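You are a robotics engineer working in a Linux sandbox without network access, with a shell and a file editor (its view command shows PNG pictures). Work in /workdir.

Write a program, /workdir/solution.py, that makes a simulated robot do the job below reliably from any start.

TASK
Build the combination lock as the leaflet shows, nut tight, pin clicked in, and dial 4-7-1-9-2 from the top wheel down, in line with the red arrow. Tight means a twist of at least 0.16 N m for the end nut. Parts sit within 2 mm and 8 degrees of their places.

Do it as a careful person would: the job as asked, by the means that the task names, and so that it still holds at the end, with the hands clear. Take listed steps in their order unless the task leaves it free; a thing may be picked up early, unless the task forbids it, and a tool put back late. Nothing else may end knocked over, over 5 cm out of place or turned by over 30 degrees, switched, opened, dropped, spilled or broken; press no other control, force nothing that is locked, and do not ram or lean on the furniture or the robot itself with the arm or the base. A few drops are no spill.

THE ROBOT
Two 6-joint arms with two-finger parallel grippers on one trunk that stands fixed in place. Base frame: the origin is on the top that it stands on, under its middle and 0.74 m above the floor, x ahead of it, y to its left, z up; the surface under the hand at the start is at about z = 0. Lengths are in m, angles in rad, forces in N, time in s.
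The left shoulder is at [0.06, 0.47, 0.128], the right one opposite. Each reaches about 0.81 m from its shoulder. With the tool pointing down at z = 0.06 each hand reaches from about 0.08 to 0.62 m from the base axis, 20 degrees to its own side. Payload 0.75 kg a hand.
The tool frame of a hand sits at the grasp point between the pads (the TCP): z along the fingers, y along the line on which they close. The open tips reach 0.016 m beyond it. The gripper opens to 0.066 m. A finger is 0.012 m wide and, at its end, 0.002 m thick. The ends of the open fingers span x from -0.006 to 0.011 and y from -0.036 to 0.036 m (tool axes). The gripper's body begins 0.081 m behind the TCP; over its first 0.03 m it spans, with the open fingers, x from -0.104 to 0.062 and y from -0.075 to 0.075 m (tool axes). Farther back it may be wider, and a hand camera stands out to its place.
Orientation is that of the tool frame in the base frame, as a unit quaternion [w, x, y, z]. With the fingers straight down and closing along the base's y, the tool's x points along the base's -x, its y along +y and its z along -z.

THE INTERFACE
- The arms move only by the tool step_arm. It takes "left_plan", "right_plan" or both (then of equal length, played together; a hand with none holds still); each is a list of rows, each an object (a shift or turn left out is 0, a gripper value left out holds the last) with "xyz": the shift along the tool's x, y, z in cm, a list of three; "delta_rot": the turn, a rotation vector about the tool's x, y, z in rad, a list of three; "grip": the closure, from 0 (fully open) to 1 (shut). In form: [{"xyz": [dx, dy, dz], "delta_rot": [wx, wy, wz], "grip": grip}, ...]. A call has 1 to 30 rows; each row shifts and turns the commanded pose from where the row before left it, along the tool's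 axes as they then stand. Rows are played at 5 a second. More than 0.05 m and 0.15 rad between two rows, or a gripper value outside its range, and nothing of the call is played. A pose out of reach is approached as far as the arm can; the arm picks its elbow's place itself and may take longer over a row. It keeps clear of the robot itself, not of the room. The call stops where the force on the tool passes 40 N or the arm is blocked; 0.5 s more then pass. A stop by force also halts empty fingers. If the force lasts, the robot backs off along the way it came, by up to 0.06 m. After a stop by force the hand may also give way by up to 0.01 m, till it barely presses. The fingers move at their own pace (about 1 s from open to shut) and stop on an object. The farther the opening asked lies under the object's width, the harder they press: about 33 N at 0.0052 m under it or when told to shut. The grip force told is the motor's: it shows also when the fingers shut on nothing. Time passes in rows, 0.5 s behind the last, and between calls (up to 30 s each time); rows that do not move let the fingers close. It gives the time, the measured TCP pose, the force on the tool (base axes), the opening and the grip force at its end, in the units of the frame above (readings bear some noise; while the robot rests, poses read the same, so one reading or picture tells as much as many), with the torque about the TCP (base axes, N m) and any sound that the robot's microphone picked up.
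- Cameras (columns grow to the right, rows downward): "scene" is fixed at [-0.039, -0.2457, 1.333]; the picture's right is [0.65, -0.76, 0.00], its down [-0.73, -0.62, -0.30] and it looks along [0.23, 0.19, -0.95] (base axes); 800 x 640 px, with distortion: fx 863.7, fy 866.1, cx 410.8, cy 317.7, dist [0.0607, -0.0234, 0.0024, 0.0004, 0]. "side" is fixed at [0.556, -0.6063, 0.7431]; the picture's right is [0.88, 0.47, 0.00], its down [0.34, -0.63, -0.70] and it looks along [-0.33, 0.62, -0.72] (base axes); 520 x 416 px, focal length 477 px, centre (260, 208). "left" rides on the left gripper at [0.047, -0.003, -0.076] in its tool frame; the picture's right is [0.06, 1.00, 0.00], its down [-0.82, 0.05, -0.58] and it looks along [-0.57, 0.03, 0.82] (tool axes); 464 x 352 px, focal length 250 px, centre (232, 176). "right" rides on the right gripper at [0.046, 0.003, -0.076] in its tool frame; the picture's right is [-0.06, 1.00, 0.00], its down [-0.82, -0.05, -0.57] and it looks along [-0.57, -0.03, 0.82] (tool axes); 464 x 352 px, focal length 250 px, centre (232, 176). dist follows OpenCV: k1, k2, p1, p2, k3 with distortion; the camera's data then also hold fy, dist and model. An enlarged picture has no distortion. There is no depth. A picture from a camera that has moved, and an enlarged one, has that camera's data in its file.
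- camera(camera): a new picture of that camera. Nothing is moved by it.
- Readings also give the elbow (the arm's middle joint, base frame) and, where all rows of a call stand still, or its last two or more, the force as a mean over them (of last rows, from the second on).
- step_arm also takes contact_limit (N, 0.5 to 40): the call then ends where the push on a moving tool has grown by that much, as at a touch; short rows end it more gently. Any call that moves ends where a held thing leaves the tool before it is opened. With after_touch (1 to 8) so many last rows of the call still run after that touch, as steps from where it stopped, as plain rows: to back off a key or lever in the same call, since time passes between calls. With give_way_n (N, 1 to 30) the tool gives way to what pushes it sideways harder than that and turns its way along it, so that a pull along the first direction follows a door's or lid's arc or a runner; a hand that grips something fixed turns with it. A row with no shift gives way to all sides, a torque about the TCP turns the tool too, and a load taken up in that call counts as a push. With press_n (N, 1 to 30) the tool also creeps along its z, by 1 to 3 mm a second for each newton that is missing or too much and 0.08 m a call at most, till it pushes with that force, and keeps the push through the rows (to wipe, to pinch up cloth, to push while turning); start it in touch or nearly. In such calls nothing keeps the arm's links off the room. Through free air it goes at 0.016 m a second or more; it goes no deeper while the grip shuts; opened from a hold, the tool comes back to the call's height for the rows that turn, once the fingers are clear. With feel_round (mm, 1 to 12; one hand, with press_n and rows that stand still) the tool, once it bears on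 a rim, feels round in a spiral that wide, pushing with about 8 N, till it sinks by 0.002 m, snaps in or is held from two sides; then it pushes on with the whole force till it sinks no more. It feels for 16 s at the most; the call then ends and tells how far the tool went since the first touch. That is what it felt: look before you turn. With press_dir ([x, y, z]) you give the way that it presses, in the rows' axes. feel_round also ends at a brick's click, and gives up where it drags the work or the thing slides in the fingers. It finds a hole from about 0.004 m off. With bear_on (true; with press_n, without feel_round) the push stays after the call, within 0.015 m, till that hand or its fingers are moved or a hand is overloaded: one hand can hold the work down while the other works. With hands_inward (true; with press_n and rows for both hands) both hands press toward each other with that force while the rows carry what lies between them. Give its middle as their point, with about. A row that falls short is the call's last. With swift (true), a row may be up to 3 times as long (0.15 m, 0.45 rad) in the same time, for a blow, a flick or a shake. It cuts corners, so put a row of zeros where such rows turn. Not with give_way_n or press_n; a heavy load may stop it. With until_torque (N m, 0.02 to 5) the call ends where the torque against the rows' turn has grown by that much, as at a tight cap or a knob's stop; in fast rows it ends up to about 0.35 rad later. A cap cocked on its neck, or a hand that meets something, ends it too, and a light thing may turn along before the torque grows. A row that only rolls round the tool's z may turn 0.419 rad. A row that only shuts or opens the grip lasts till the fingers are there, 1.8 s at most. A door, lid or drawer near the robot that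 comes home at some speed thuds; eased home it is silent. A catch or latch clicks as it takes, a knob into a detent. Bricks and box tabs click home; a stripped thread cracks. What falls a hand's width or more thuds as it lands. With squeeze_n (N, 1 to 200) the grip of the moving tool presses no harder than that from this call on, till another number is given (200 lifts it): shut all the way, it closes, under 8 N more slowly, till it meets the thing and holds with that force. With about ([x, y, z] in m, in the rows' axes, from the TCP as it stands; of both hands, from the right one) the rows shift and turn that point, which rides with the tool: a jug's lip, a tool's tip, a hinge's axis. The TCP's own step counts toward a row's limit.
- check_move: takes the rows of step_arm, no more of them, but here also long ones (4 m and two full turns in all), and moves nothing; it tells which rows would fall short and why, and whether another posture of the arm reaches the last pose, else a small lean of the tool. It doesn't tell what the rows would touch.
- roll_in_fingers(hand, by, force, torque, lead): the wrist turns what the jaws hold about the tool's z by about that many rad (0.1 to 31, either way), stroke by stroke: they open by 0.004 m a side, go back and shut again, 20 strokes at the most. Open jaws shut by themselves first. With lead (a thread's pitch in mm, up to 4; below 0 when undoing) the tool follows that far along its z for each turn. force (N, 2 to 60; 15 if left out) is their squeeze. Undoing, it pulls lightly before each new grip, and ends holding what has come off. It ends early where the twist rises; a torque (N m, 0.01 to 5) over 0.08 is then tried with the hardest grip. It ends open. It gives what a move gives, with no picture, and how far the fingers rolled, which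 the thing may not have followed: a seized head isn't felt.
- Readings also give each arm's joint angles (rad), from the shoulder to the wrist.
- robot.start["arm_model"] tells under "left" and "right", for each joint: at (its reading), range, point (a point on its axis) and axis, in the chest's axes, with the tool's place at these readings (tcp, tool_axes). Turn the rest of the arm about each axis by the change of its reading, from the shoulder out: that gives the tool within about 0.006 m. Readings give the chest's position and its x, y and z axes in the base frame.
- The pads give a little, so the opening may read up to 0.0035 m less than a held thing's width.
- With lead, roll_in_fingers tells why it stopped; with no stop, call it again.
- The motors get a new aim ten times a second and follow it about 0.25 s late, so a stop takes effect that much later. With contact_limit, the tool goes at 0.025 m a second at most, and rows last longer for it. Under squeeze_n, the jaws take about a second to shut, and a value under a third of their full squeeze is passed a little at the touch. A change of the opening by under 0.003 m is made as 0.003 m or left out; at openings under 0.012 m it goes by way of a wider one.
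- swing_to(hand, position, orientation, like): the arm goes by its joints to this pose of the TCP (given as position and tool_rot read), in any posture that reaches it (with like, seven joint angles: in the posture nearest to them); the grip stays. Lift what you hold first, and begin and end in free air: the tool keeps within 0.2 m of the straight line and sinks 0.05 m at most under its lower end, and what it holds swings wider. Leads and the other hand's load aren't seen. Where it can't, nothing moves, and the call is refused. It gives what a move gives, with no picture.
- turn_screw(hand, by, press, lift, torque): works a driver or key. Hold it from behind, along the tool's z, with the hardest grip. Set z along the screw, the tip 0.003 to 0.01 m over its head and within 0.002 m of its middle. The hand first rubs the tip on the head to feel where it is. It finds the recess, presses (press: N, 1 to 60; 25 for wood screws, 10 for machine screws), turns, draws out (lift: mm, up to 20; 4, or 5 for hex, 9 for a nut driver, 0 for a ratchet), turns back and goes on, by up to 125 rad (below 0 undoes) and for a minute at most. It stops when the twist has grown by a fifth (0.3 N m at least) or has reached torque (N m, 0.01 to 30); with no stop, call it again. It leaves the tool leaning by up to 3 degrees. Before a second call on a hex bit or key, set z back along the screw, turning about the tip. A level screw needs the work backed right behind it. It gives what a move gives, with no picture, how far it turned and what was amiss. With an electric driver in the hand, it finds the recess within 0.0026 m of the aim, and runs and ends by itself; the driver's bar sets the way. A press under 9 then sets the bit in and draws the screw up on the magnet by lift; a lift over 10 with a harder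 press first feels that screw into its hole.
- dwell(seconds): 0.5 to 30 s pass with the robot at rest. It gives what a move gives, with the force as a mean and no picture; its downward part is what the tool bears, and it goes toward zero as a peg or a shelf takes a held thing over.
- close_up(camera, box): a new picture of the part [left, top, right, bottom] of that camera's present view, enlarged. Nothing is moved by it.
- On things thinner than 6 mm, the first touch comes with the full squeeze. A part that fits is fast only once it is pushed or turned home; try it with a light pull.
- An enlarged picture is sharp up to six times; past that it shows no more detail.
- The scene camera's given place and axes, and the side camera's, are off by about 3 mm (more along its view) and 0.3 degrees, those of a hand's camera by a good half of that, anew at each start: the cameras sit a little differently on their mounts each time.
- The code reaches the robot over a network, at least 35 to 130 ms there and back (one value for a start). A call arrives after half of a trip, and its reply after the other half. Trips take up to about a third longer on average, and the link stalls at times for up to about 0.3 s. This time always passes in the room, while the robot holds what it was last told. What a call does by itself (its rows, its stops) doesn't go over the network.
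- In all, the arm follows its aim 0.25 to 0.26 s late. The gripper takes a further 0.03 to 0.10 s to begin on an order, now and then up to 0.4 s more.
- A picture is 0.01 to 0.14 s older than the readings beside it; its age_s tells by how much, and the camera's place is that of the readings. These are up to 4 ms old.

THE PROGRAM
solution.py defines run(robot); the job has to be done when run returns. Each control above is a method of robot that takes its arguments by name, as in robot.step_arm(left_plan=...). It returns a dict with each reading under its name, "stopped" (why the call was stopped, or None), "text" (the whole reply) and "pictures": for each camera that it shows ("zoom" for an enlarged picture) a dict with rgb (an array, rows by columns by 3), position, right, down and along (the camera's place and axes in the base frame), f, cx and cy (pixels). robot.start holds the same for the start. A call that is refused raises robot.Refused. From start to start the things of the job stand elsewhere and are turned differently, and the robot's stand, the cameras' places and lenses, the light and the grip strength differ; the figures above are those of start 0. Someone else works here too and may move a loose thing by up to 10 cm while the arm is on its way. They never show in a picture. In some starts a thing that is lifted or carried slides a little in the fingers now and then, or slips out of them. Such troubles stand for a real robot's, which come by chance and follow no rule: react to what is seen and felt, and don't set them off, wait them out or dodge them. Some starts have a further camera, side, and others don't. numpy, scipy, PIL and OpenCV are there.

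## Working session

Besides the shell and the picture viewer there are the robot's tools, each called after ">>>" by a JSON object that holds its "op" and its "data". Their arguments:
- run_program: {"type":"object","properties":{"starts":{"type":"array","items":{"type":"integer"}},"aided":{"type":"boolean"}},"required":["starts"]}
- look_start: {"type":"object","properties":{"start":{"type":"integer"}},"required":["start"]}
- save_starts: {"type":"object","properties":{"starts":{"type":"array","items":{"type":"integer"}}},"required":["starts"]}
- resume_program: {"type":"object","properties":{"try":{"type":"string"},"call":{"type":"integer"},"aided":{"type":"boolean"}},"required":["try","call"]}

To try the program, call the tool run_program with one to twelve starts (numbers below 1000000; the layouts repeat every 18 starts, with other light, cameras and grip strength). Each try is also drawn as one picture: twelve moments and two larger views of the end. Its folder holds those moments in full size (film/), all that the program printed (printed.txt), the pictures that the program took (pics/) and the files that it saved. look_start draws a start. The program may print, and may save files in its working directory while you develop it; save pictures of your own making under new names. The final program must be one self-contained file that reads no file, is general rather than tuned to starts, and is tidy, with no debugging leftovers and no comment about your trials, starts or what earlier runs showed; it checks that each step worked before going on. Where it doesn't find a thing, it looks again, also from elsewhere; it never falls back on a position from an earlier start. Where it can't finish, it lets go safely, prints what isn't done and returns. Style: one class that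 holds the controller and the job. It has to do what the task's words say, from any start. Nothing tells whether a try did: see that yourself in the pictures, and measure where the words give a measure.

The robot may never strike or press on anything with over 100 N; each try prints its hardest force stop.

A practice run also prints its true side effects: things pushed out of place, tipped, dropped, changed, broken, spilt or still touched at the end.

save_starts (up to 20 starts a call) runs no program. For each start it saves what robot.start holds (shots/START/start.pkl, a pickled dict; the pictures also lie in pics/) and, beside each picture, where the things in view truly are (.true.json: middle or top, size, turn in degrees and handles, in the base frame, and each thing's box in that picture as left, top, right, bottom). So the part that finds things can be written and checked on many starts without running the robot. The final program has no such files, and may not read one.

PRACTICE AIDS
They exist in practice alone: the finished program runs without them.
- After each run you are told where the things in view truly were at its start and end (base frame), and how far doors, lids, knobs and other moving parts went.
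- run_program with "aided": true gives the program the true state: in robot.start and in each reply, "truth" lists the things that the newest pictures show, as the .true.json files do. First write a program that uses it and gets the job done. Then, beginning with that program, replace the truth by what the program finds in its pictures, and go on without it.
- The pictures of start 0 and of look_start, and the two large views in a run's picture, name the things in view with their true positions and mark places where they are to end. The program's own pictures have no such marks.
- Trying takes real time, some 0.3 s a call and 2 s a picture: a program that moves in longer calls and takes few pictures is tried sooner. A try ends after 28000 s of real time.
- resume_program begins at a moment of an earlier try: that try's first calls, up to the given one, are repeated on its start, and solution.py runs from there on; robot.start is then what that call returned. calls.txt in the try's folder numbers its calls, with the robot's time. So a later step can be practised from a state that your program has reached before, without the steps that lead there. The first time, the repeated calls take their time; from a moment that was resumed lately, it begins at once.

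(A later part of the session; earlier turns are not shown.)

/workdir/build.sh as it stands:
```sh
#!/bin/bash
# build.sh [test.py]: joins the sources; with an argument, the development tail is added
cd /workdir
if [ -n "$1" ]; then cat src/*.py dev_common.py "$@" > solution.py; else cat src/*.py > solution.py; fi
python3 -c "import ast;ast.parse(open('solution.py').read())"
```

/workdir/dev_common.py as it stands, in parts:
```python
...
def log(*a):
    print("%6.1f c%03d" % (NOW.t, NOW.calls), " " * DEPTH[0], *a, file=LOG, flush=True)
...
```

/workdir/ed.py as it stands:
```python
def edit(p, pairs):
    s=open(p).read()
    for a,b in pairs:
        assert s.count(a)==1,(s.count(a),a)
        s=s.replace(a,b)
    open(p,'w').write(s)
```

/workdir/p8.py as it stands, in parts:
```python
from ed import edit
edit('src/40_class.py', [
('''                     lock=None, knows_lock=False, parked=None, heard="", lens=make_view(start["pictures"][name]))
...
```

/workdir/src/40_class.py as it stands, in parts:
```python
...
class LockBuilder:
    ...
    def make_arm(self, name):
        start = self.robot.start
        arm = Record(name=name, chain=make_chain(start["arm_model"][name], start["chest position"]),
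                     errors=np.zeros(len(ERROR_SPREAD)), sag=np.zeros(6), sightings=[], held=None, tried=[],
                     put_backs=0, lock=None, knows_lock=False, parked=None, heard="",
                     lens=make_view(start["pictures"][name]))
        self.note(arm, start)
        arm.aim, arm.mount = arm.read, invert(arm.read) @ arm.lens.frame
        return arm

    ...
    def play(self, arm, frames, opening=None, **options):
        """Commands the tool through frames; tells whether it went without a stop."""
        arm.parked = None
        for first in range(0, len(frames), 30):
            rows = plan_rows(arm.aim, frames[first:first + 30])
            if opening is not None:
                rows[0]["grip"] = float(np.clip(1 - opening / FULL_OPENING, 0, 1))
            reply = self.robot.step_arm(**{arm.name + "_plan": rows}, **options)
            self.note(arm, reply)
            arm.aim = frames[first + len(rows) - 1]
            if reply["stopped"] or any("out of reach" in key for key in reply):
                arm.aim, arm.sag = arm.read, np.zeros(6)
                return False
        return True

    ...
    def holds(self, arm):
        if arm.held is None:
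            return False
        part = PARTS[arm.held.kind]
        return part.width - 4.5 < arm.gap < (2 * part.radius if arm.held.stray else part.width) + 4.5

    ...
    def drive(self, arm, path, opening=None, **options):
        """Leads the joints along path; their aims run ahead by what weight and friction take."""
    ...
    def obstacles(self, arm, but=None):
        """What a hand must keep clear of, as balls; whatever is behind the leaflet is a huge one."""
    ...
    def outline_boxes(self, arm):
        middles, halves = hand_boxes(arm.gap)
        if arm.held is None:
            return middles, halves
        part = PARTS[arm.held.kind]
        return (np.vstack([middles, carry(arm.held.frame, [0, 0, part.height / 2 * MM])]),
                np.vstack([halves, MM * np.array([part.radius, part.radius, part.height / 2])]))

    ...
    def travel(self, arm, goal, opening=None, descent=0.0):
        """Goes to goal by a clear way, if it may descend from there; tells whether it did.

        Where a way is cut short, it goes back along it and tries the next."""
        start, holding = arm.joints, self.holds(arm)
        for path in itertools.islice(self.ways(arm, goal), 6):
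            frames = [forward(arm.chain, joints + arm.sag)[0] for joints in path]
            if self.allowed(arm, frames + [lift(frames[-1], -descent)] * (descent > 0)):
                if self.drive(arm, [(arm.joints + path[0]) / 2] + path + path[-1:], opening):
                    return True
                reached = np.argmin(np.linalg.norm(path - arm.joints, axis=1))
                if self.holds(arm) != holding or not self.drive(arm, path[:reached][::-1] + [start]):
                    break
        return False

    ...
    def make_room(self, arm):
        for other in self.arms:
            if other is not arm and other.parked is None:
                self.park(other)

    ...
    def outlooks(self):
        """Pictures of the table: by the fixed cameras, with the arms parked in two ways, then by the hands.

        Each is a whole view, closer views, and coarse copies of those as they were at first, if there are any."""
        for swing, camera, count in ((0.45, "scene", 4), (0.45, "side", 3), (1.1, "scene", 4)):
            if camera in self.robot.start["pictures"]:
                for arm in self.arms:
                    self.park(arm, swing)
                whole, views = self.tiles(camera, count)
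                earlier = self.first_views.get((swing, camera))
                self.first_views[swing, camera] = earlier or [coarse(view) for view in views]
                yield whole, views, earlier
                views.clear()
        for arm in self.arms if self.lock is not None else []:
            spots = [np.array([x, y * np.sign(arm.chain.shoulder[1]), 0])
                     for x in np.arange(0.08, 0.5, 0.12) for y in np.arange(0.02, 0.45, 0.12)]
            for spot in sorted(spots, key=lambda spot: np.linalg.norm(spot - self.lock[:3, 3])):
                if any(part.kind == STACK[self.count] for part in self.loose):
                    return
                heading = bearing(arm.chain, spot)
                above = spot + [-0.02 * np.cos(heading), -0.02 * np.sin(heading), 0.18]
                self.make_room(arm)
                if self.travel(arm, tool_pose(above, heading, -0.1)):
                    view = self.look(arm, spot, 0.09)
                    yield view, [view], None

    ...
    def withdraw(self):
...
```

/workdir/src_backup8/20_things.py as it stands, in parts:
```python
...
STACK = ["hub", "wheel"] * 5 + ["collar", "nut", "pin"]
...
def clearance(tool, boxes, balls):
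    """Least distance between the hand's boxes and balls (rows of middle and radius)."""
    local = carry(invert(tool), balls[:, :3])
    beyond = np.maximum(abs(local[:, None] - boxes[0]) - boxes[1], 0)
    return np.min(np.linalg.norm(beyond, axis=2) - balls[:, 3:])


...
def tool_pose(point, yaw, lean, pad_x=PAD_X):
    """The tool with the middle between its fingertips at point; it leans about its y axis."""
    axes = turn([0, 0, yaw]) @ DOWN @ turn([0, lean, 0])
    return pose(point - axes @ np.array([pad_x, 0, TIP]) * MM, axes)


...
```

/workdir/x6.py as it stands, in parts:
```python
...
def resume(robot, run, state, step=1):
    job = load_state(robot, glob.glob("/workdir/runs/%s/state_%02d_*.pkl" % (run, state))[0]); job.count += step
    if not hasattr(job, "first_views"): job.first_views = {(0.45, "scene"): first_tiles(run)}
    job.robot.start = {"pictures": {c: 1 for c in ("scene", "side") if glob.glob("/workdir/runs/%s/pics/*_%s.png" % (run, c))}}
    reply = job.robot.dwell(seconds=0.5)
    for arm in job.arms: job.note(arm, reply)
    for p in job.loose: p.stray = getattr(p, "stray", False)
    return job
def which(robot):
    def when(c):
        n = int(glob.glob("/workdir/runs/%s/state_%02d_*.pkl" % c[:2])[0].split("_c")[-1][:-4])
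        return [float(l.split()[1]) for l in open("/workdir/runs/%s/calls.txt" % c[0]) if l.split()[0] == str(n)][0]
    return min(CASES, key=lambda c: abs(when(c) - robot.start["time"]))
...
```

```bash
cd /workdir && cp -r src src_backup9 && python3 - <<'E'
from ed import edit
edit("src/40_class.py", [
('''                     put_backs=0, lock=None, knows_lock=False, parked=None, heard="",
''','''                     put_backs=0, lock=None, knows_lock=False, parked=None, heard="", bumped=False,
'''),
('''            arm.aim = frames[first + len(rows) - 1]
''','''            arm.aim, arm.bumped = frames[first + len(rows) - 1], "force" in (reply["stopped"] or "")
'''),
('''        Where a way is cut short, it goes back along it and tries the next."""''',
 '''        Where a way is cut short, it goes back along it and, unless it bumped into something, tries the next."""'''),
('''                reached = np.argmin(np.linalg.norm(path - arm.joints, axis=1))
                if self.holds(arm) != holding or not self.drive(arm, path[:reached][::-1] + [start]):
''','''                reached, bumped = np.argmin(np.linalg.norm(path - arm.joints, axis=1)), arm.bumped
                if self.holds(arm) != holding or not self.drive(arm, path[:reached][::-1] + [start]) or bumped:
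'''),
('''        for arm in self.arms if self.lock is not None else []:
''','''        for arm in self.arms if self.leaflet is not None else []:
'''),
('''                above = spot + [-0.02 * np.cos(heading), -0.02 * np.sin(heading), 0.18]
                self.make_room(arm)
                if self.travel(arm, tool_pose(above, heading, -0.1)):
''','''                above = tool_pose(spot + [-0.02 * np.cos(heading), -0.02 * np.sin(heading), 0.18], heading, -0.1)
                self.make_room(arm)
                if clearance(above, self.outline_boxes(arm), self.obstacles(arm)) > 0.03 and self.travel(arm, above):
'''),
])
E
diff -r src src_backup9; echo 'CASES = [("057_start239", 7)]' > case.py; cat > x11.py <<'E'
# development only: the search by the hands, for a part that is not there
def run(robot):
    job = resume(robot, *which(robot))
    for arm in job.arms: arm.aim = arm.read; arm.parked = None; arm.bumped = False; arm.put_backs = 0
    reply = job.robot.dwell(seconds=0.5)
    for arm in job.arms: job.robot.swing_to(hand=arm.name, position=reply[arm.name + "_position"], orientation=reply[arm.name + "_tool_rot"])
    job.loose = [p for p in job.loose if p.kind != STACK[job.count]]
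    job.robot.start = {"pictures": {}}
    try:
        print("views", sum(1 for _ in job.outlooks())); job.withdraw()
    except Exception: log(traceback.format_exc()); print(traceback.format_exc()[-600:])
E
./build.sh t9.py x6.py x11.py case.py; grep -h "'stopped'" runs/05[0-7]*/log.txt | sed 's/.*!! //' | sed 's/[0-9.]\+/N/g' | cut -c1-200 | sort | uniq -c | sort -rn | head
```

```text
diff -r src/40_class.py src_backup9/40_class.py
30c30
<                      put_backs=0, lock=None, knows_lock=False, parked=None, heard="", bumped=False,
---
>                      put_backs=0, lock=None, knows_lock=False, parked=None, heard="",
62c62
<             arm.aim, arm.bumped = frames[first + len(rows) - 1], "force" in (reply["stopped"] or "")
---
>             arm.aim = frames[first + len(rows) - 1]
250c250
<         Where a way is cut short, it goes back along it and, unless it bumped into something, tries the next."""
---
>         Where a way is cut short, it goes back along it and tries the next."""
257,258c257,258
<                 reached, bumped = np.argmin(np.linalg.norm(path - arm.joints, axis=1)), arm.bumped
<                 if self.holds(arm) != holding or not self.drive(arm, path[:reached][::-1] + [start]) or bumped:
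---
>                 reached = np.argmin(np.linalg.norm(path - arm.joints, axis=1))
>                 if self.holds(arm) != holding or not self.drive(arm, path[:reached][::-1] + [start]):
1076c1076
<         for arm in self.arms if self.leaflet is not None else []:
---
>         for arm in self.arms if self.lock is not None else []:
1083c1083
<                 above = tool_pose(spot + [-0.02 * np.cos(heading), -0.02 * np.sin(heading), 0.18], heading, -0.1)
---
>                 above = spot + [-0.02 * np.cos(heading), -0.02 * np.sin(heading), 0.18]
1085c1085
<                 if clearance(above, self.outline_boxes(arm), self.obstacles(arm)) > 0.03 and self.travel(arm, above):
---
>                 if self.travel(arm, tool_pose(above, heading, -0.1)):
      1 step_arm {'stopped': 'stopped in row N (right hand): the held thing left the tool; the commanded pose is now the measured one', 'stopped in row N (right hand)': 'the held thing left the tool; the comm
      1 step_arm {'stopped': 'stopped in row N (left hand): the held thing left the tool; the commanded pose is now the measured one', 'stopped in row N (left hand)': 'the held thing left the tool; the comman
```

>>> {"op": "resume_program", "data": {"try": "057_start239", "call": 650, "aided": true}}

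```text
start 239: the program ran to its end; ended at 715 s after 82 calls; force stops 0; side effects: none; picture: runs/059_start239/film.png
truly, at the start (base frame, m): wheel hub middle [0.074, 0.26, 0.006], turned 26.0 degrees; number wheel middle [0.178, -0.103, 0.004], turned 30.0 degrees; wheel hub middle [0.225, 0.351, 0.006], turned 28.0 degrees; number wheel middle [0.255, -0.251, 0.004], turned 156.0 degrees; wheel hub middle [-0.03, 0.319, 0.006], turned 15.0 degrees; number wheel middle [-0.068, -0.287, 0.004], turned -5.0 degrees; wheel hub middle [0.279, 0.339, 0.006], turned 92.0 degrees; number wheel middle [0.104, -0.143, 0.004], turned 168.0 degrees; wheel hub middle [0.079, 0.144, 0.006], turned 88.0 degrees; number wheel middle [0.208, 0.05, 0.004], turned 12.0 degrees; thrust collar middle [0.205, 0.123, 0.004], turned 120.0 degrees; end nut middle [-0.085, 0.07, 0.005], turned -99.0 degrees; locking pin middle [0.128, -0.239, 0.044], turned -123.0 degrees; combination lock leaflet middle [0.39, 0.051, 0.133], turned -89.0 degrees; combination lock body middle [0.118, 0.02, 0.063], turned -90.0 degrees; pin stand middle [0.128, -0.239, 0.017], turned -123.0 degrees
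truly, at the end (base frame, m): wheel hub middle [0.066, 0.1, 0.006], turned 148.0 degrees; number wheel middle [0.12, 0.02, 0.059], turned -49.0 degrees; wheel hub middle [0.12, 0.02, 0.08], turned -92.0 degrees; number wheel middle [0.12, 0.02, 0.048], turned -154.0 degrees; number wheel middle [0.12, 0.021, 0.07], turned -119.0 degrees; number wheel middle [0.12, 0.02, 0.081], turned 31.0 degrees; number wheel middle [0.208, 0.05, 0.004], turned 12.0 degrees; thrust collar middle [0.205, 0.123, 0.004], turned 120.0 degrees; end nut middle [-0.085, 0.07, 0.005], turned -99.0 degrees; locking pin middle [0.128, -0.239, 0.044], turned -123.0 degrees; pin stand middle [0.128, -0.239, 0.017], turned -123.0 degrees
views 24
```

```bash
cd /workdir && ./build.sh && cp solution.py final_v7.py && wc -l solution.py && awk 'length>120' solution.py | wc -l; python3 -m pyflakes solution.py 2>&1 | head; grep -n "open(\|pickle\|imwrite\|print(\|truth\"" solution.py; sed -n 1,30p solution.py
```

```text
2024 solution.py
0
python3.13: No module named pyflakes
2011:            print("Not done: %s; left to do: %s." % (trouble, ", ".join(STACK[self.count:] + ["dialling"])))
2020:            print("The hands are not parked: %s." % trouble)
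"""Builds the combination lock as its leaflet shows and dials 4-7-1-9-2.

Five hubs and wheels, the collar, the nut and the pin go onto the spindle in turn. Things are found by fitting edge
models to pictures; what the hand cameras see also corrects the arms' readings.
"""
import itertools
from types import SimpleNamespace as Record

import cv2
import numpy as np
from scipy.spatial.transform import Rotation

MM = 1e-3
X_AXIS, Y_AXIS, Z_AXIS = np.eye(3)


# ---------------------------------------------------------------- poses (4 x 4 matrices)

def turn(vector):
    return cv2.Rodrigues(np.asarray(vector, float))[0]


def turn_vector(matrix):
    return Rotation.from_matrix(matrix).as_rotvec()


def pose(position=(0, 0, 0), axes=None):
    result = np.eye(4)
    result[:3, 3] = position
    if axes is not None:
```

>>> {"op": "run_program", "data": {"starts": [324,325,326,327,328,329]}}

```text
start 324: the program ran to its end; ended at 966 s after 959 calls; force stops 0; side effects: none; picture: runs/060_start324/film.png
truly, at the start (base frame, m): wheel hub middle [0.322, 0.243, 0.006], turned -57.0 degrees; number wheel middle [0.407, 0.086, 0.004], turned -135.0 degrees; wheel hub middle [0.395, 0.234, 0.006], turned 40.0 degrees; number wheel middle [0.293, 0.079, 0.004], turned -29.0 degrees; wheel hub middle [0.278, 0.351, 0.006], turned 167.0 degrees; number wheel middle [0.358, -0.168, 0.004], turned 96.0 degrees; wheel hub middle [0.509, -0.063, 0.006], turned 76.0 degrees; number wheel middle [0.259, -0.339, 0.004], turned -116.0 degrees; wheel hub middle [0.294, -0.036, 0.006], turned -96.0 degrees; number wheel middle [0.286, -0.255, 0.004], turned -62.0 degrees; thrust collar middle [0.479, 0.088, 0.004], turned 59.0 degrees; end nut middle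 [0.323, 0.162, 0.005], turned 141.0 degrees; locking pin middle [0.403, -0.274, 0.044], turned -86.0 degrees; combination lock body middle [0.368, -0.03, 0.063], turned -90.0 degrees; pin stand middle [0.403, -0.274, 0.017], turned -86.0 degrees; combination lock leaflet middle [0.649, -0.01, 0.133], turned -89.0 degrees
truly, at the end (base frame, m): wheel hub middle [0.37, -0.03, 0.069], turned -90.0 degrees; number wheel middle [0.37, -0.03, 0.092], turned 125.0 degrees; wheel hub middle [0.37, -0.03, 0.091], turned 90.0 degrees; number wheel middle [0.369, -0.03, 0.081], turned 18.0 degrees; wheel hub middle [0.37, -0.03, 0.08], turned 90.0 degrees; number wheel middle [0.37, -0.03, 0.07], turned -123.0 degrees; wheel hub middle [0.37, -0.03, 0.058], turned 87.0 degrees; number wheel middle [0.37, -0.029, 0.059], turned -50.0 degrees; wheel hub middle [0.37, -0.03, 0.047], turned -93.0 degrees; number wheel middle [0.37, -0.03, 0.048], turned -158.0 degrees; thrust collar middle [0.37, -0.03, 0.101], turned 72.0 degrees; end nut middle [0.37, -0.03, 0.11], turned 120.0 degrees; locking pin middle [0.37, -0.03, 0.105], turned -79.0 degrees; pin stand middle [0.402, -0.274, 0.017], turned -87.0 degrees

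start 325: the program ran to its end; ended at 810 s after 751 calls; force stops 0; side effects: none; picture: runs/060_start325/film.png
truly, at the start (base frame, m): wheel hub middle [0.194, 0.034, 0.006], turned -9.0 degrees; number wheel middle [0.146, 0.095, 0.004], turned 43.0 degrees; wheel hub middle [0.503, 0.388, 0.006], turned 142.0 degrees; number wheel middle [0.237, 0.119, 0.004], turned 125.0 degrees; wheel hub middle [0.44, 0.122, 0.006], turned 160.0 degrees; number wheel middle [0.436, 0.026, 0.004], turned -63.0 degrees; wheel hub middle [0.356, 0.018, 0.006], turned -70.0 degrees; number wheel middle [0.249, -0.162, 0.004], turned 12.0 degrees; wheel hub middle [0.278, 0.506, 0.006], turned 160.0 degrees; number wheel middle [0.256, -0.037, 0.004], turned -51.0 degrees; thrust collar middle [0.235, 0.179, 0.004], turned 7.0 degrees; end nut middle [0.239, 0.372, 0.005], turned 124.0 degrees; locking pin middle [0.36, -0.088, 0.044], turned -79.0 degrees; combination lock body middle [0.317, 0.12, 0.063], turned -90.0 degrees; pin stand middle [0.36, -0.088, 0.017], turned -79.0 degrees; combination lock leaflet middle [0.587, 0.068, 0.133], turned -93.0 degrees
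truly, at the end (base frame, m): wheel hub middle [0.32, 0.12, 0.091], turned 86.0 degrees; number wheel middle [0.32, 0.12, 0.059], turned -52.0 degrees; wheel hub middle [0.32, 0.12, 0.047], turned 86.0 degrees; number wheel middle [0.319, 0.119, 0.07], turned -129.0 degrees; wheel hub middle [0.32, 0.12, 0.08], turned 86.0 degrees; number wheel middle [0.319, 0.12, 0.081], turned 17.0 degrees; wheel hub middle [0.32, 0.12, 0.069], turned -94.0 degrees; number wheel middle [0.319, 0.12, 0.092], turned 124.0 degrees; wheel hub middle [0.32, 0.12, 0.058], turned 86.0 degrees; number wheel middle [0.32, 0.12, 0.048], turned -161.0 degrees; thrust collar middle [0.319, 0.12, 0.101], turned 31.0 degrees; end nut middle [0.32, 0.12, 0.11], turned 121.0 degrees; locking pin middle [0.32, 0.12, 0.105], turned -66.0 degrees

start 326: the program ran to its end; ended at 999 s after 860 calls; force stops 0; side effects: none; picture: runs/060_start326/film.png
truly, at the start (base frame, m): wheel hub middle [0.34, 0.255, 0.006], turned 135.0 degrees; number wheel middle [0.076, -0.019, 0.004], turned 88.0 degrees; wheel hub middle [0.217, 0.322, 0.006], turned -115.0 degrees; number wheel middle [0.234, -0.134, 0.004], turned 169.0 degrees; wheel hub middle [0.106, 0.062, 0.006], turned -58.0 degrees; number wheel middle [0.289, -0.313, 0.004], turned 42.0 degrees; wheel hub middle [0.249, 0.164, 0.006], turned 172.0 degrees; number wheel middle [0.147, -0.253, 0.004], turned -117.0 degrees; wheel hub middle [0.335, 0.175, 0.006], turned -23.0 degrees; number wheel middle [0.328, 0.013, 0.004], turned 14.0 degrees; thrust collar middle [-0.02, 0.283, 0.004], turned -121.0 degrees; end nut middle [0.017, 0.145, 0.005], turned -21.0 degrees; locking pin middle [0.229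, -0.235, 0.044], turned -96.0 degrees; pin stand middle [0.229, -0.235, 0.017], turned -96.0 degrees; combination lock leaflet middle [0.488, 0.038, 0.133], turned -89.0 degrees; combination lock body middle [0.218, 0.02, 0.063], turned -90.0 degrees
truly, at the end (base frame, m): wheel hub middle [0.22, 0.019, 0.058], turned 86.0 degrees; number wheel middle [0.22, 0.019, 0.092], turned 128.0 degrees; wheel hub middle [0.22, 0.02, 0.069], turned -89.0 degrees; number wheel middle [0.22, 0.019, 0.059], turned -52.0 degrees; wheel hub middle [0.22, 0.019, 0.047], turned -94.0 degrees; number wheel middle [0.22, 0.019, 0.07], turned -122.0 degrees; wheel hub middle [0.22, 0.019, 0.091], turned 94.0 degrees; number wheel middle [0.22, 0.02, 0.081], turned 19.0 degrees; wheel hub middle [0.22, 0.02, 0.08], turned -89.0 degrees; number wheel middle [0.219, 0.019, 0.048], turned -160.0 degrees; thrust collar middle [0.22, 0.019, 0.101], turned -62.0 degrees; end nut middle [0.22, 0.02, 0.11], turned 34.0 degrees; locking pin middle [0.22, 0.02, 0.105], turned -102.0 degrees; pin stand middle [0.229, -0.236, 0.017], turned -96.0 degrees

start 327: the program ran to its end; ended at 902 s after 832 calls; force stops 0; side effects: none; picture: runs/060_start327/film.png
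truly, at the start (base frame, m): wheel hub middle [0.399, 0.168, 0.006], turned 69.0 degrees; number wheel middle [0.272, -0.544, 0.004], turned -40.0 degrees; wheel hub middle [0.379, 0.018, 0.006], turned -96.0 degrees; number wheel middle [0.403, -0.456, 0.004], turned -36.0 degrees; wheel hub middle [0.253, -0.013, 0.006], turned -84.0 degrees; number wheel middle [0.331, -0.468, 0.004], turned -56.0 degrees; wheel hub middle [0.406, 0.073, 0.006], turned -74.0 degrees; number wheel middle [0.417, -0.042, 0.004], turned 140.0 degrees; wheel hub middle [0.515, 0.128, 0.006], turned -107.0 degrees; number wheel middle [0.415, -0.219, 0.004], turned 36.0 degrees; thrust collar middle [0.246, -0.139, 0.004], turned 8.0 degrees; end nut middle [0.342, 0.085, 0.005], turned -44.0 degrees; locking pin middle [0.381, -0.346, 0.044], turned -77.0 degrees; pin stand middle [0.381, -0.346, 0.017], turned -77.0 degrees; combination lock body middle [0.318, -0.13, 0.063], turned -90.0 degrees; combination lock leaflet middle [0.574, -0.145, 0.133], turned -88.0 degrees
truly, at the end (base frame, m): wheel hub middle [0.319, -0.13, 0.069], turned 85.0 degrees; number wheel middle [0.32, -0.13, 0.059], turned -52.0 degrees; wheel hub middle [0.319, -0.13, 0.058], turned -95.0 degrees; number wheel middle [0.319, -0.13, 0.07], turned -126.0 degrees; wheel hub middle [0.319, -0.13, 0.047], turned -95.0 degrees; number wheel middle [0.32, -0.13, 0.048], turned -160.0 degrees; wheel hub middle [0.319, -0.13, 0.08], turned -95.0 degrees; number wheel middle [0.319, -0.13, 0.092], turned 125.0 degrees; wheel hub middle [0.319, -0.13, 0.091], turned -87.0 degrees; number wheel middle [0.319, -0.13, 0.081], turned 19.0 degrees; thrust collar middle [0.319, -0.13, 0.101], turned -99.0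 degrees; end nut middle [0.319, -0.13, 0.11], turned -79.0 degrees; locking pin middle [0.32, -0.13, 0.105], turned -65.0 degrees; pin stand middle [0.38, -0.346, 0.017], turned -77.0 degrees

start 328: the program ran to its end; ended at 800 s after 694 calls; force stops 0; side effects: none; picture: runs/060_start328/film.png
truly, at the start (base frame, m): wheel hub middle [0.403, 0.111, 0.006], turned -137.0 degrees; number wheel middle [0.152, -0.312, 0.004], turned -2.0 degrees; wheel hub middle [0.175, 0.171, 0.006], turned -12.0 degrees; number wheel middle [0.16, -0.076, 0.004], turned -41.0 degrees; wheel hub middle [0.163, -0.01, 0.006], turned 149.0 degrees; number wheel middle [0.311, -0.312, 0.004], turned 5.0 degrees; wheel hub middle [0.232, 0.01, 0.006], turned -111.0 degrees; number wheel middle [0.341, -0.126, 0.004], turned 61.0 degrees; wheel hub middle [0.38, -0.033, 0.006], turned -100.0 degrees; number wheel middle [0.273, -0.447, 0.004], turned -103.0 degrees; thrust collar middle [0.332, 0.021, 0.004], turned -18.0 degrees; end nut middle [0.2, 0.101, 0.005], turned 166.0 degrees; locking pin middle [0.245, -0.182, 0.044], turned -95.0 degrees; combination lock body middle [0.268, -0.08, 0.063], turned -90.0 degrees; pin stand middle [0.245, -0.182, 0.017], turned -95.0 degrees; combination lock leaflet middle [0.553, -0.098, 0.133], turned -90.0 degrees
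truly, at the end (base frame, m): wheel hub middle [0.27, -0.079, 0.08], turned -93.0 degrees; number wheel middle [0.27, -0.079, 0.059], turned -51.0 degrees; wheel hub middle [0.27, -0.08, 0.091], turned -90.0 degrees; number wheel middle [0.27, -0.079, 0.07], turned -124.0 degrees; wheel hub middle [0.27, -0.079, 0.047], turned 87.0 degrees; number wheel middle [0.27, -0.079, 0.048], turned -158.0 degrees; wheel hub middle [0.27, -0.079, 0.058], turned -93.0 degrees; number wheel middle [0.27, -0.08, 0.092], turned 127.0 degrees; wheel hub middle [0.27, -0.079, 0.069], turned -93.0 degrees; number wheel middle [0.27, -0.08, 0.081], turned 21.0 degrees; thrust collar middle [0.27, -0.08, 0.101], turned -30.0 degrees; end nut middle [0.27, -0.08, 0.11], turned 134.0 degrees; locking pin middle [0.27, -0.08, 0.105], turned -104.0 degrees; pin stand middle [0.245, -0.184, 0.017], turned -95.0 degrees

start 329: the program ran to its end; ended at 842 s after 690 calls; force stops 0; side effects: none; picture: runs/060_start329/film.png
truly, at the start (base frame, m): wheel hub middle [0.074, 0.26, 0.006], turned 26.0 degrees; number wheel middle [0.178, -0.103, 0.004], turned 30.0 degrees; wheel hub middle [0.225, 0.351, 0.006], turned 28.0 degrees; number wheel middle [0.255, -0.251, 0.004], turned 156.0 degrees; wheel hub middle [-0.03, 0.319, 0.006], turned 15.0 degrees; number wheel middle [-0.068, -0.287, 0.004], turned -5.0 degrees; wheel hub middle [0.279, 0.339, 0.006], turned 92.0 degrees; number wheel middle [0.104, -0.143, 0.004], turned 168.0 degrees; wheel hub middle [0.079, 0.144, 0.006], turned 88.0 degrees; number wheel middle [0.208, 0.05, 0.004], turned 12.0 degrees; thrust collar middle [0.205, 0.123, 0.004], turned 120.0 degrees; end nut middle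 [-0.085, 0.07, 0.005], turned -99.0 degrees; locking pin middle [0.128, -0.239, 0.044], turned -123.0 degrees; combination lock leaflet middle [0.39, 0.051, 0.133], turned -89.0 degrees; combination lock body middle [0.118, 0.02, 0.063], turned -90.0 degrees; pin stand middle [0.128, -0.239, 0.017], turned -123.0 degrees
truly, at the end (base frame, m): wheel hub middle [0.12, 0.02, 0.069], turned 86.0 degrees; number wheel middle [0.12, 0.02, 0.059], turned -52.0 degrees; wheel hub middle [0.12, 0.02, 0.091], turned -94.0 degrees; number wheel middle [0.12, 0.02, 0.048], turned -159.0 degrees; wheel hub middle [0.12, 0.02, 0.047], turned 86.0 degrees; number wheel middle [0.12, 0.02, 0.081], turned 19.0 degrees; wheel hub middle [0.12, 0.02, 0.058], turned 86.0 degrees; number wheel middle [0.119, 0.02, 0.07], turned -124.0 degrees; wheel hub middle [0.12, 0.02, 0.08], turned 86.0 degrees; number wheel middle [0.12, 0.02, 0.092], turned 124.0 degrees; thrust collar middle [0.12, 0.02, 0.101], turned 124.0 degrees; end nut middle [0.12, 0.02, 0.11], turned 74.0 degrees; locking pin middle [0.12, 0.02, 0.105], turned -138.0 degrees; pin stand middle [0.127, -0.241, 0.017], turned -123.0 degrees
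```

>>> {"op": "run_program", "data": {"starts": [330,331,332,333,334,335]}}

```text
start 330: the program ran to its end; ended at 895 s after 886 calls; force stops 0; side effects: none; picture: runs/061_start330/film.png
truly, at the start (base frame, m): wheel hub middle [0.342, 0.343, 0.006], turned 60.0 degrees; number wheel middle [0.259, -0.097, 0.004], turned 92.0 degrees; wheel hub middle [0.452, 0.135, 0.006], turned -133.0 degrees; number wheel middle [0.168, -0.268, 0.004], turned 53.0 degrees; wheel hub middle [0.294, 0.221, 0.006], turned 22.0 degrees; number wheel middle [0.44, -0.121, 0.004], turned -126.0 degrees; wheel hub middle [0.383, 0.076, 0.006], turned -44.0 degrees; number wheel middle [0.217, -0.402, 0.004], turned 55.0 degrees; wheel hub middle [0.522, 0.241, 0.006], turned 116.0 degrees; number wheel middle [0.503, -0.163, 0.004], turned -125.0 degrees; thrust collar middle [0.47, -0.028, 0.004], turned -93.0 degrees; end nut middle [0.237, 0.111, 0.005], turned -47.0 degrees; locking pin middle [0.491, -0.257, 0.044], turned -62.0 degrees; combination lock body middle [0.368, -0.03, 0.063], turned -90.0 degrees; pin stand middle [0.491, -0.257, 0.017], turned -62.0 degrees; combination lock leaflet middle [0.646, -0.046, 0.133], turned -90.0 degrees
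truly, at the end (base frame, m): wheel hub middle [0.369, -0.03, 0.08], turned 88.0 degrees; number wheel middle [0.37, -0.03, 0.048], turned -162.0 degrees; wheel hub middle [0.369, -0.03, 0.069], turned -92.0 degrees; number wheel middle [0.37, -0.03, 0.059], turned -53.0 degrees; wheel hub middle [0.369, -0.03, 0.091], turned 88.0 degrees; number wheel middle [0.37, -0.029, 0.07], turned -123.0 degrees; wheel hub middle [0.37, -0.03, 0.058], turned -95.0 degrees; number wheel middle [0.37, -0.029, 0.081], turned 19.0 degrees; wheel hub middle [0.37, -0.03, 0.047], turned 85.0 degrees; number wheel middle [0.369, -0.029, 0.092], turned 126.0 degrees; thrust collar middle [0.369, -0.03, 0.101], turned -92.0 degrees; end nut middle [0.37, -0.03, 0.11], turned -50.0 degrees; locking pin middle [0.37, -0.03, 0.105], turned -43.0 degrees; pin stand middle [0.489, -0.258, 0.017], turned -62.0 degrees

start 331: the program ran to its end; ended at 974 s after 879 calls; force stops 0; side effects: none; picture: runs/061_start331/film.png
truly, at the start (base frame, m): wheel hub middle [0.167, 0.142, 0.006], turned 152.0 degrees; number wheel middle [0.284, -0.118, 0.004], turned 17.0 degrees; wheel hub middle [0.168, 0.262, 0.006], turned -115.0 degrees; number wheel middle [0.162, -0.187, 0.004], turned -85.0 degrees; wheel hub middle [0.162, 0.346, 0.006], turned 120.0 degrees; number wheel middle [0.167, -0.261, 0.004], turned -77.0 degrees; wheel hub middle [0.188, -0.001, 0.006], turned 107.0 degrees; number wheel middle [0.425, -0.196, 0.004], turned -84.0 degrees; wheel hub middle [0.371, 0.029, 0.006], turned -100.0 degrees; number wheel middle [0.26, -0.045, 0.004], turned -24.0 degrees; thrust collar middle [0.336, 0.164, 0.004], turned -123.0 degrees; end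 nut middle [0.31, 0.408, 0.005], turned 159.0 degrees; locking pin middle [0.372, -0.052, 0.044], turned -99.0 degrees; combination lock body middle [0.268, 0.07, 0.063], turned -90.0 degrees; pin stand middle [0.372, -0.052, 0.017], turned -99.0 degrees; combination lock leaflet middle [0.525, 0.085, 0.133], turned -92.0 degrees
truly, at the end (base frame, m): wheel hub middle [0.27, 0.07, 0.091], turned 88.0 degrees; number wheel middle [0.27, 0.07, 0.081], turned 20.0 degrees; wheel hub middle [0.269, 0.07, 0.047], turned -95.0 degrees; number wheel middle [0.27, 0.07, 0.059], turned -53.0 degrees; number wheel middle [0.269, 0.07, 0.07], turned -125.0 degrees; wheel hub middle [0.27, 0.07, 0.08], turned 88.0 degrees; number wheel middle [0.27, 0.07, 0.092], turned 123.0 degrees; wheel hub middle [0.269, 0.07, 0.058], turned -95.0 degrees; number wheel middle [0.27, 0.07, 0.048], turned -159.0 degrees; thrust collar middle [0.27, 0.07, 0.101], turned -116.0 degrees; end nut middle [0.27, 0.07, 0.11], turned 122.0 degrees; locking pin middle [0.269, 0.07, 0.105], turned -90.0 degrees

start 332: the program ran to its end; ended at 861 s after 806 calls; force stops 0; side effects: none; picture: runs/061_start332/film.png
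truly, at the start (base frame, m): wheel hub middle [0.012, 0.128, 0.006], turned 13.0 degrees; number wheel middle [0.161, -0.093, 0.004], turned -138.0 degrees; wheel hub middle [0.175, -0.027, 0.006], turned -130.0 degrees; number wheel middle [0.226, -0.449, 0.004], turned -162.0 degrees; wheel hub middle [0.316, -0.017, 0.006], turned -64.0 degrees; number wheel middle [0.347, -0.155, 0.004], turned -145.0 degrees; wheel hub middle [0.097, 0.109, 0.006], turned -120.0 degrees; number wheel middle [0.229, -0.244, 0.004], turned -173.0 degrees; wheel hub middle [0.336, 0.068, 0.006], turned -167.0 degrees; number wheel middle [0.179, -0.177, 0.004], turned 29.0 degrees; thrust collar middle [0.41, -0.172, 0.004], turned -95.0 degrees; end nut middle [0.293, 0.191, 0.005], turned -178.0 degrees; locking pin middle [0.307, -0.299, 0.044], turned -58.0 degrees; pin stand middle [0.307, -0.299, 0.017], turned -58.0 degrees; combination lock body middle [0.268, -0.13, 0.063], turned -90.0 degrees; combination lock leaflet middle [0.547, -0.126, 0.133], turned -90.0 degrees
truly, at the end (base frame, m): wheel hub middle [0.27, -0.13, 0.08], turned -93.0 degrees; number wheel middle [0.27, -0.129, 0.07], turned -128.0 degrees; wheel hub middle [0.27, -0.13, 0.058], turned -93.0 degrees; number wheel middle [0.269, -0.129, 0.048], turned -159.0 degrees; wheel hub middle [0.269, -0.13, 0.047], turned -92.0 degrees; number wheel middle [0.27, -0.13, 0.092], turned 123.0 degrees; wheel hub middle [0.27, -0.13, 0.069], turned -93.0 degrees; number wheel middle [0.27, -0.13, 0.081], turned 20.0 degrees; wheel hub middle [0.27, -0.13, 0.091], turned 87.0 degrees; number wheel middle [0.27, -0.129, 0.059], turned -50.0 degrees; thrust collar middle [0.269, -0.13, 0.101], turned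 171.0 degrees; end nut middle [0.269, -0.13, 0.11], turned 138.0 degrees; locking pin middle [0.27, -0.13, 0.105], turned -42.0 degrees; pin stand middle [0.305, -0.301, 0.017], turned -58.0 degrees

start 333: the program ran to its end; ended at 856 s after 789 calls; force stops 0; side effects: none; picture: runs/061_start333/film.png
truly, at the start (base frame, m): wheel hub middle [0.322, -0.092, 0.006], turned 57.0 degrees; number wheel middle [0.28, 0.146, 0.004], turned 42.0 degrees; wheel hub middle [0.041, 0.203, 0.006], turned -60.0 degrees; number wheel middle [0.299, 0.047, 0.004], turned -63.0 degrees; wheel hub middle [0.174, 0.305, 0.006], turned 108.0 degrees; number wheel middle [0.179, -0.245, 0.004], turned -89.0 degrees; wheel hub middle [0.292, 0.217, 0.006], turned -145.0 degrees; number wheel middle [-0.005, -0.147, 0.004], turned 156.0 degrees; wheel hub middle [0.346, 0.294, 0.006], turned 162.0 degrees; number wheel middle [0.07, -0.078, 0.004], turned -174.0 degrees; thrust collar middle [0.231, -0.115, 0.004], turned -46.0 degrees; end nut middle [0.098, 0.068, 0.005], turned 158.0 degrees; locking pin middle [0.285, -0.238, 0.044], turned -125.0 degrees; combination lock leaflet middle [0.487, 0.04, 0.133], turned -94.0 degrees; pin stand middle [0.285, -0.238, 0.017], turned -125.0 degrees; combination lock body middle [0.218, 0.02, 0.063], turned -90.0 degrees
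truly, at the end (base frame, m): wheel hub middle [0.22, 0.02, 0.058], turned 85.0 degrees; number wheel middle [0.22, 0.02, 0.07], turned -123.0 degrees; wheel hub middle [0.22, 0.02, 0.091], turned -90.0 degrees; number wheel middle [0.22, 0.02, 0.092], turned 123.0 degrees; wheel hub middle [0.22, 0.02, 0.047], turned 85.0 degrees; number wheel middle [0.22, 0.02, 0.059], turned -52.0 degrees; wheel hub middle [0.22, 0.02, 0.08], turned -95.0 degrees; number wheel middle [0.22, 0.02, 0.048], turned -160.0 degrees; wheel hub middle [0.22, 0.02, 0.069], turned 85.0 degrees; number wheel middle [0.22, 0.02, 0.081], turned 17.0 degrees; thrust collar middle [0.22, 0.02, 0.101], turned -41.0 degrees; end nut middle [0.22, 0.02, 0.11], turned -150.0 degrees; locking pin middle [0.22, 0.02, 0.105], turned -129.0 degrees; pin stand middle [0.284, -0.24, 0.017], turned -125.0 degrees

start 334: the program ran to its end; ended at 984 s after 885 calls; force stops 0; side effects: none; picture: runs/061_start334/film.png
truly, at the start (base frame, m): wheel hub middle [0.404, 0.261, 0.006], turned -63.0 degrees; number wheel middle [0.537, -0.288, 0.004], turned 149.0 degrees; wheel hub middle [0.449, 0.349, 0.006], turned -126.0 degrees; number wheel middle [0.412, 0.014, 0.004], turned -14.0 degrees; wheel hub middle [0.168, -0.025, 0.006], turned 25.0 degrees; number wheel middle [0.089, -0.313, 0.004], turned 165.0 degrees; wheel hub middle [0.384, 0.149, 0.006], turned -26.0 degrees; number wheel middle [0.411, -0.31, 0.004], turned -153.0 degrees; wheel hub middle [0.277, 0.347, 0.006], turned 81.0 degrees; number wheel middle [0.232, -0.247, 0.004], turned -9.0 degrees; thrust collar middle [0.315, 0.253, 0.004], turned 176.0 degrees; end nut middle [0.28, -0.076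, 0.005], turned -137.0 degrees; locking pin middle [0.366, -0.219, 0.044], turned -78.0 degrees; combination lock body middle [0.318, 0.02, 0.063], turned -90.0 degrees; pin stand middle [0.366, -0.219, 0.017], turned -78.0 degrees; combination lock leaflet middle [0.589, 0.035, 0.133], turned -88.0 degrees
truly, at the end (base frame, m): wheel hub middle [0.32, 0.02, 0.047], turned -94.0 degrees; number wheel middle [0.32, 0.02, 0.059], turned -52.0 degrees; number wheel middle [0.32, 0.02, 0.048], turned -161.0 degrees; wheel hub middle [0.319, 0.02, 0.069], turned 89.0 degrees; number wheel middle [0.319, 0.02, 0.092], turned 124.0 degrees; wheel hub middle [0.319, 0.02, 0.08], turned -91.0 degrees; number wheel middle [0.32, 0.02, 0.081], turned 17.0 degrees; wheel hub middle [0.32, 0.02, 0.058], turned 86.0 degrees; number wheel middle [0.32, 0.02, 0.07], turned -126.0 degrees; thrust collar middle [0.319, 0.02, 0.101], turned -179.0 degrees; end nut middle [0.32, 0.02, 0.11], turned -82.0 degrees; locking pin middle [0.32, 0.02, 0.105], turned -60.0 degrees; pin stand middle [0.366, -0.222, 0.017], turned -77.0 degrees

start 335: the program ran to its end; ended at 928 s after 818 calls; force stops 0; side effects: none; picture: runs/061_start335/film.png
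truly, at the start (base frame, m): wheel hub middle [0.17, 0.043, 0.006], turned -104.0 degrees; number wheel middle [0.259, -0.325, 0.004], turned -48.0 degrees; wheel hub middle [0.228, 0.138, 0.006], turned 98.0 degrees; number wheel middle [0.426, -0.036, 0.004], turned -113.0 degrees; wheel hub middle [0.287, 0.145, 0.006], turned 65.0 degrees; number wheel middle [0.208, -0.114, 0.004], turned 125.0 degrees; wheel hub middle [0.346, 0.131, 0.006], turned 67.0 degrees; number wheel middle [0.147, -0.045, 0.004], turned -117.0 degrees; wheel hub middle [0.423, 0.122, 0.006], turned -108.0 degrees; number wheel middle [0.305, -0.065, 0.004], turned -29.0 degrees; thrust collar middle [0.376, 0.351, 0.004], turned 54.0 degrees; end nut middle [0.313, 0.215, 0.005], turned 54.0 degrees; locking pin middle [0.317, -0.144, 0.044], turned -60.0 degrees; pin stand middle [0.317, -0.144, 0.017], turned -60.0 degrees; combination lock body middle [0.318, 0.02, 0.063], turned -90.0 degrees; combination lock leaflet middle [0.59, 0.02, 0.133], turned -90.0 degrees
truly, at the end (base frame, m): wheel hub middle [0.319, 0.02, 0.047], turned -92.0 degrees; number wheel middle [0.319, 0.02, 0.081], turned 18.0 degrees; wheel hub middle [0.319, 0.02, 0.069], turned 88.0 degrees; number wheel middle [0.32, 0.02, 0.059], turned -52.0 degrees; wheel hub middle [0.319, 0.02, 0.058], turned 86.0 degrees; number wheel middle [0.319, 0.02, 0.07], turned -127.0 degrees; wheel hub middle [0.319, 0.02, 0.091], turned 88.0 degrees; number wheel middle [0.32, 0.02, 0.048], turned -161.0 degrees; wheel hub middle [0.319, 0.02, 0.08], turned -92.0 degrees; number wheel middle [0.319, 0.02, 0.092], turned 124.0 degrees; thrust collar middle [0.32, 0.02, 0.101], turned 27.0 degrees; end nut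 middle [0.319, 0.02, 0.11], turned 49.0 degrees; locking pin middle [0.319, 0.02, 0.105], turned -56.0 degrees
```

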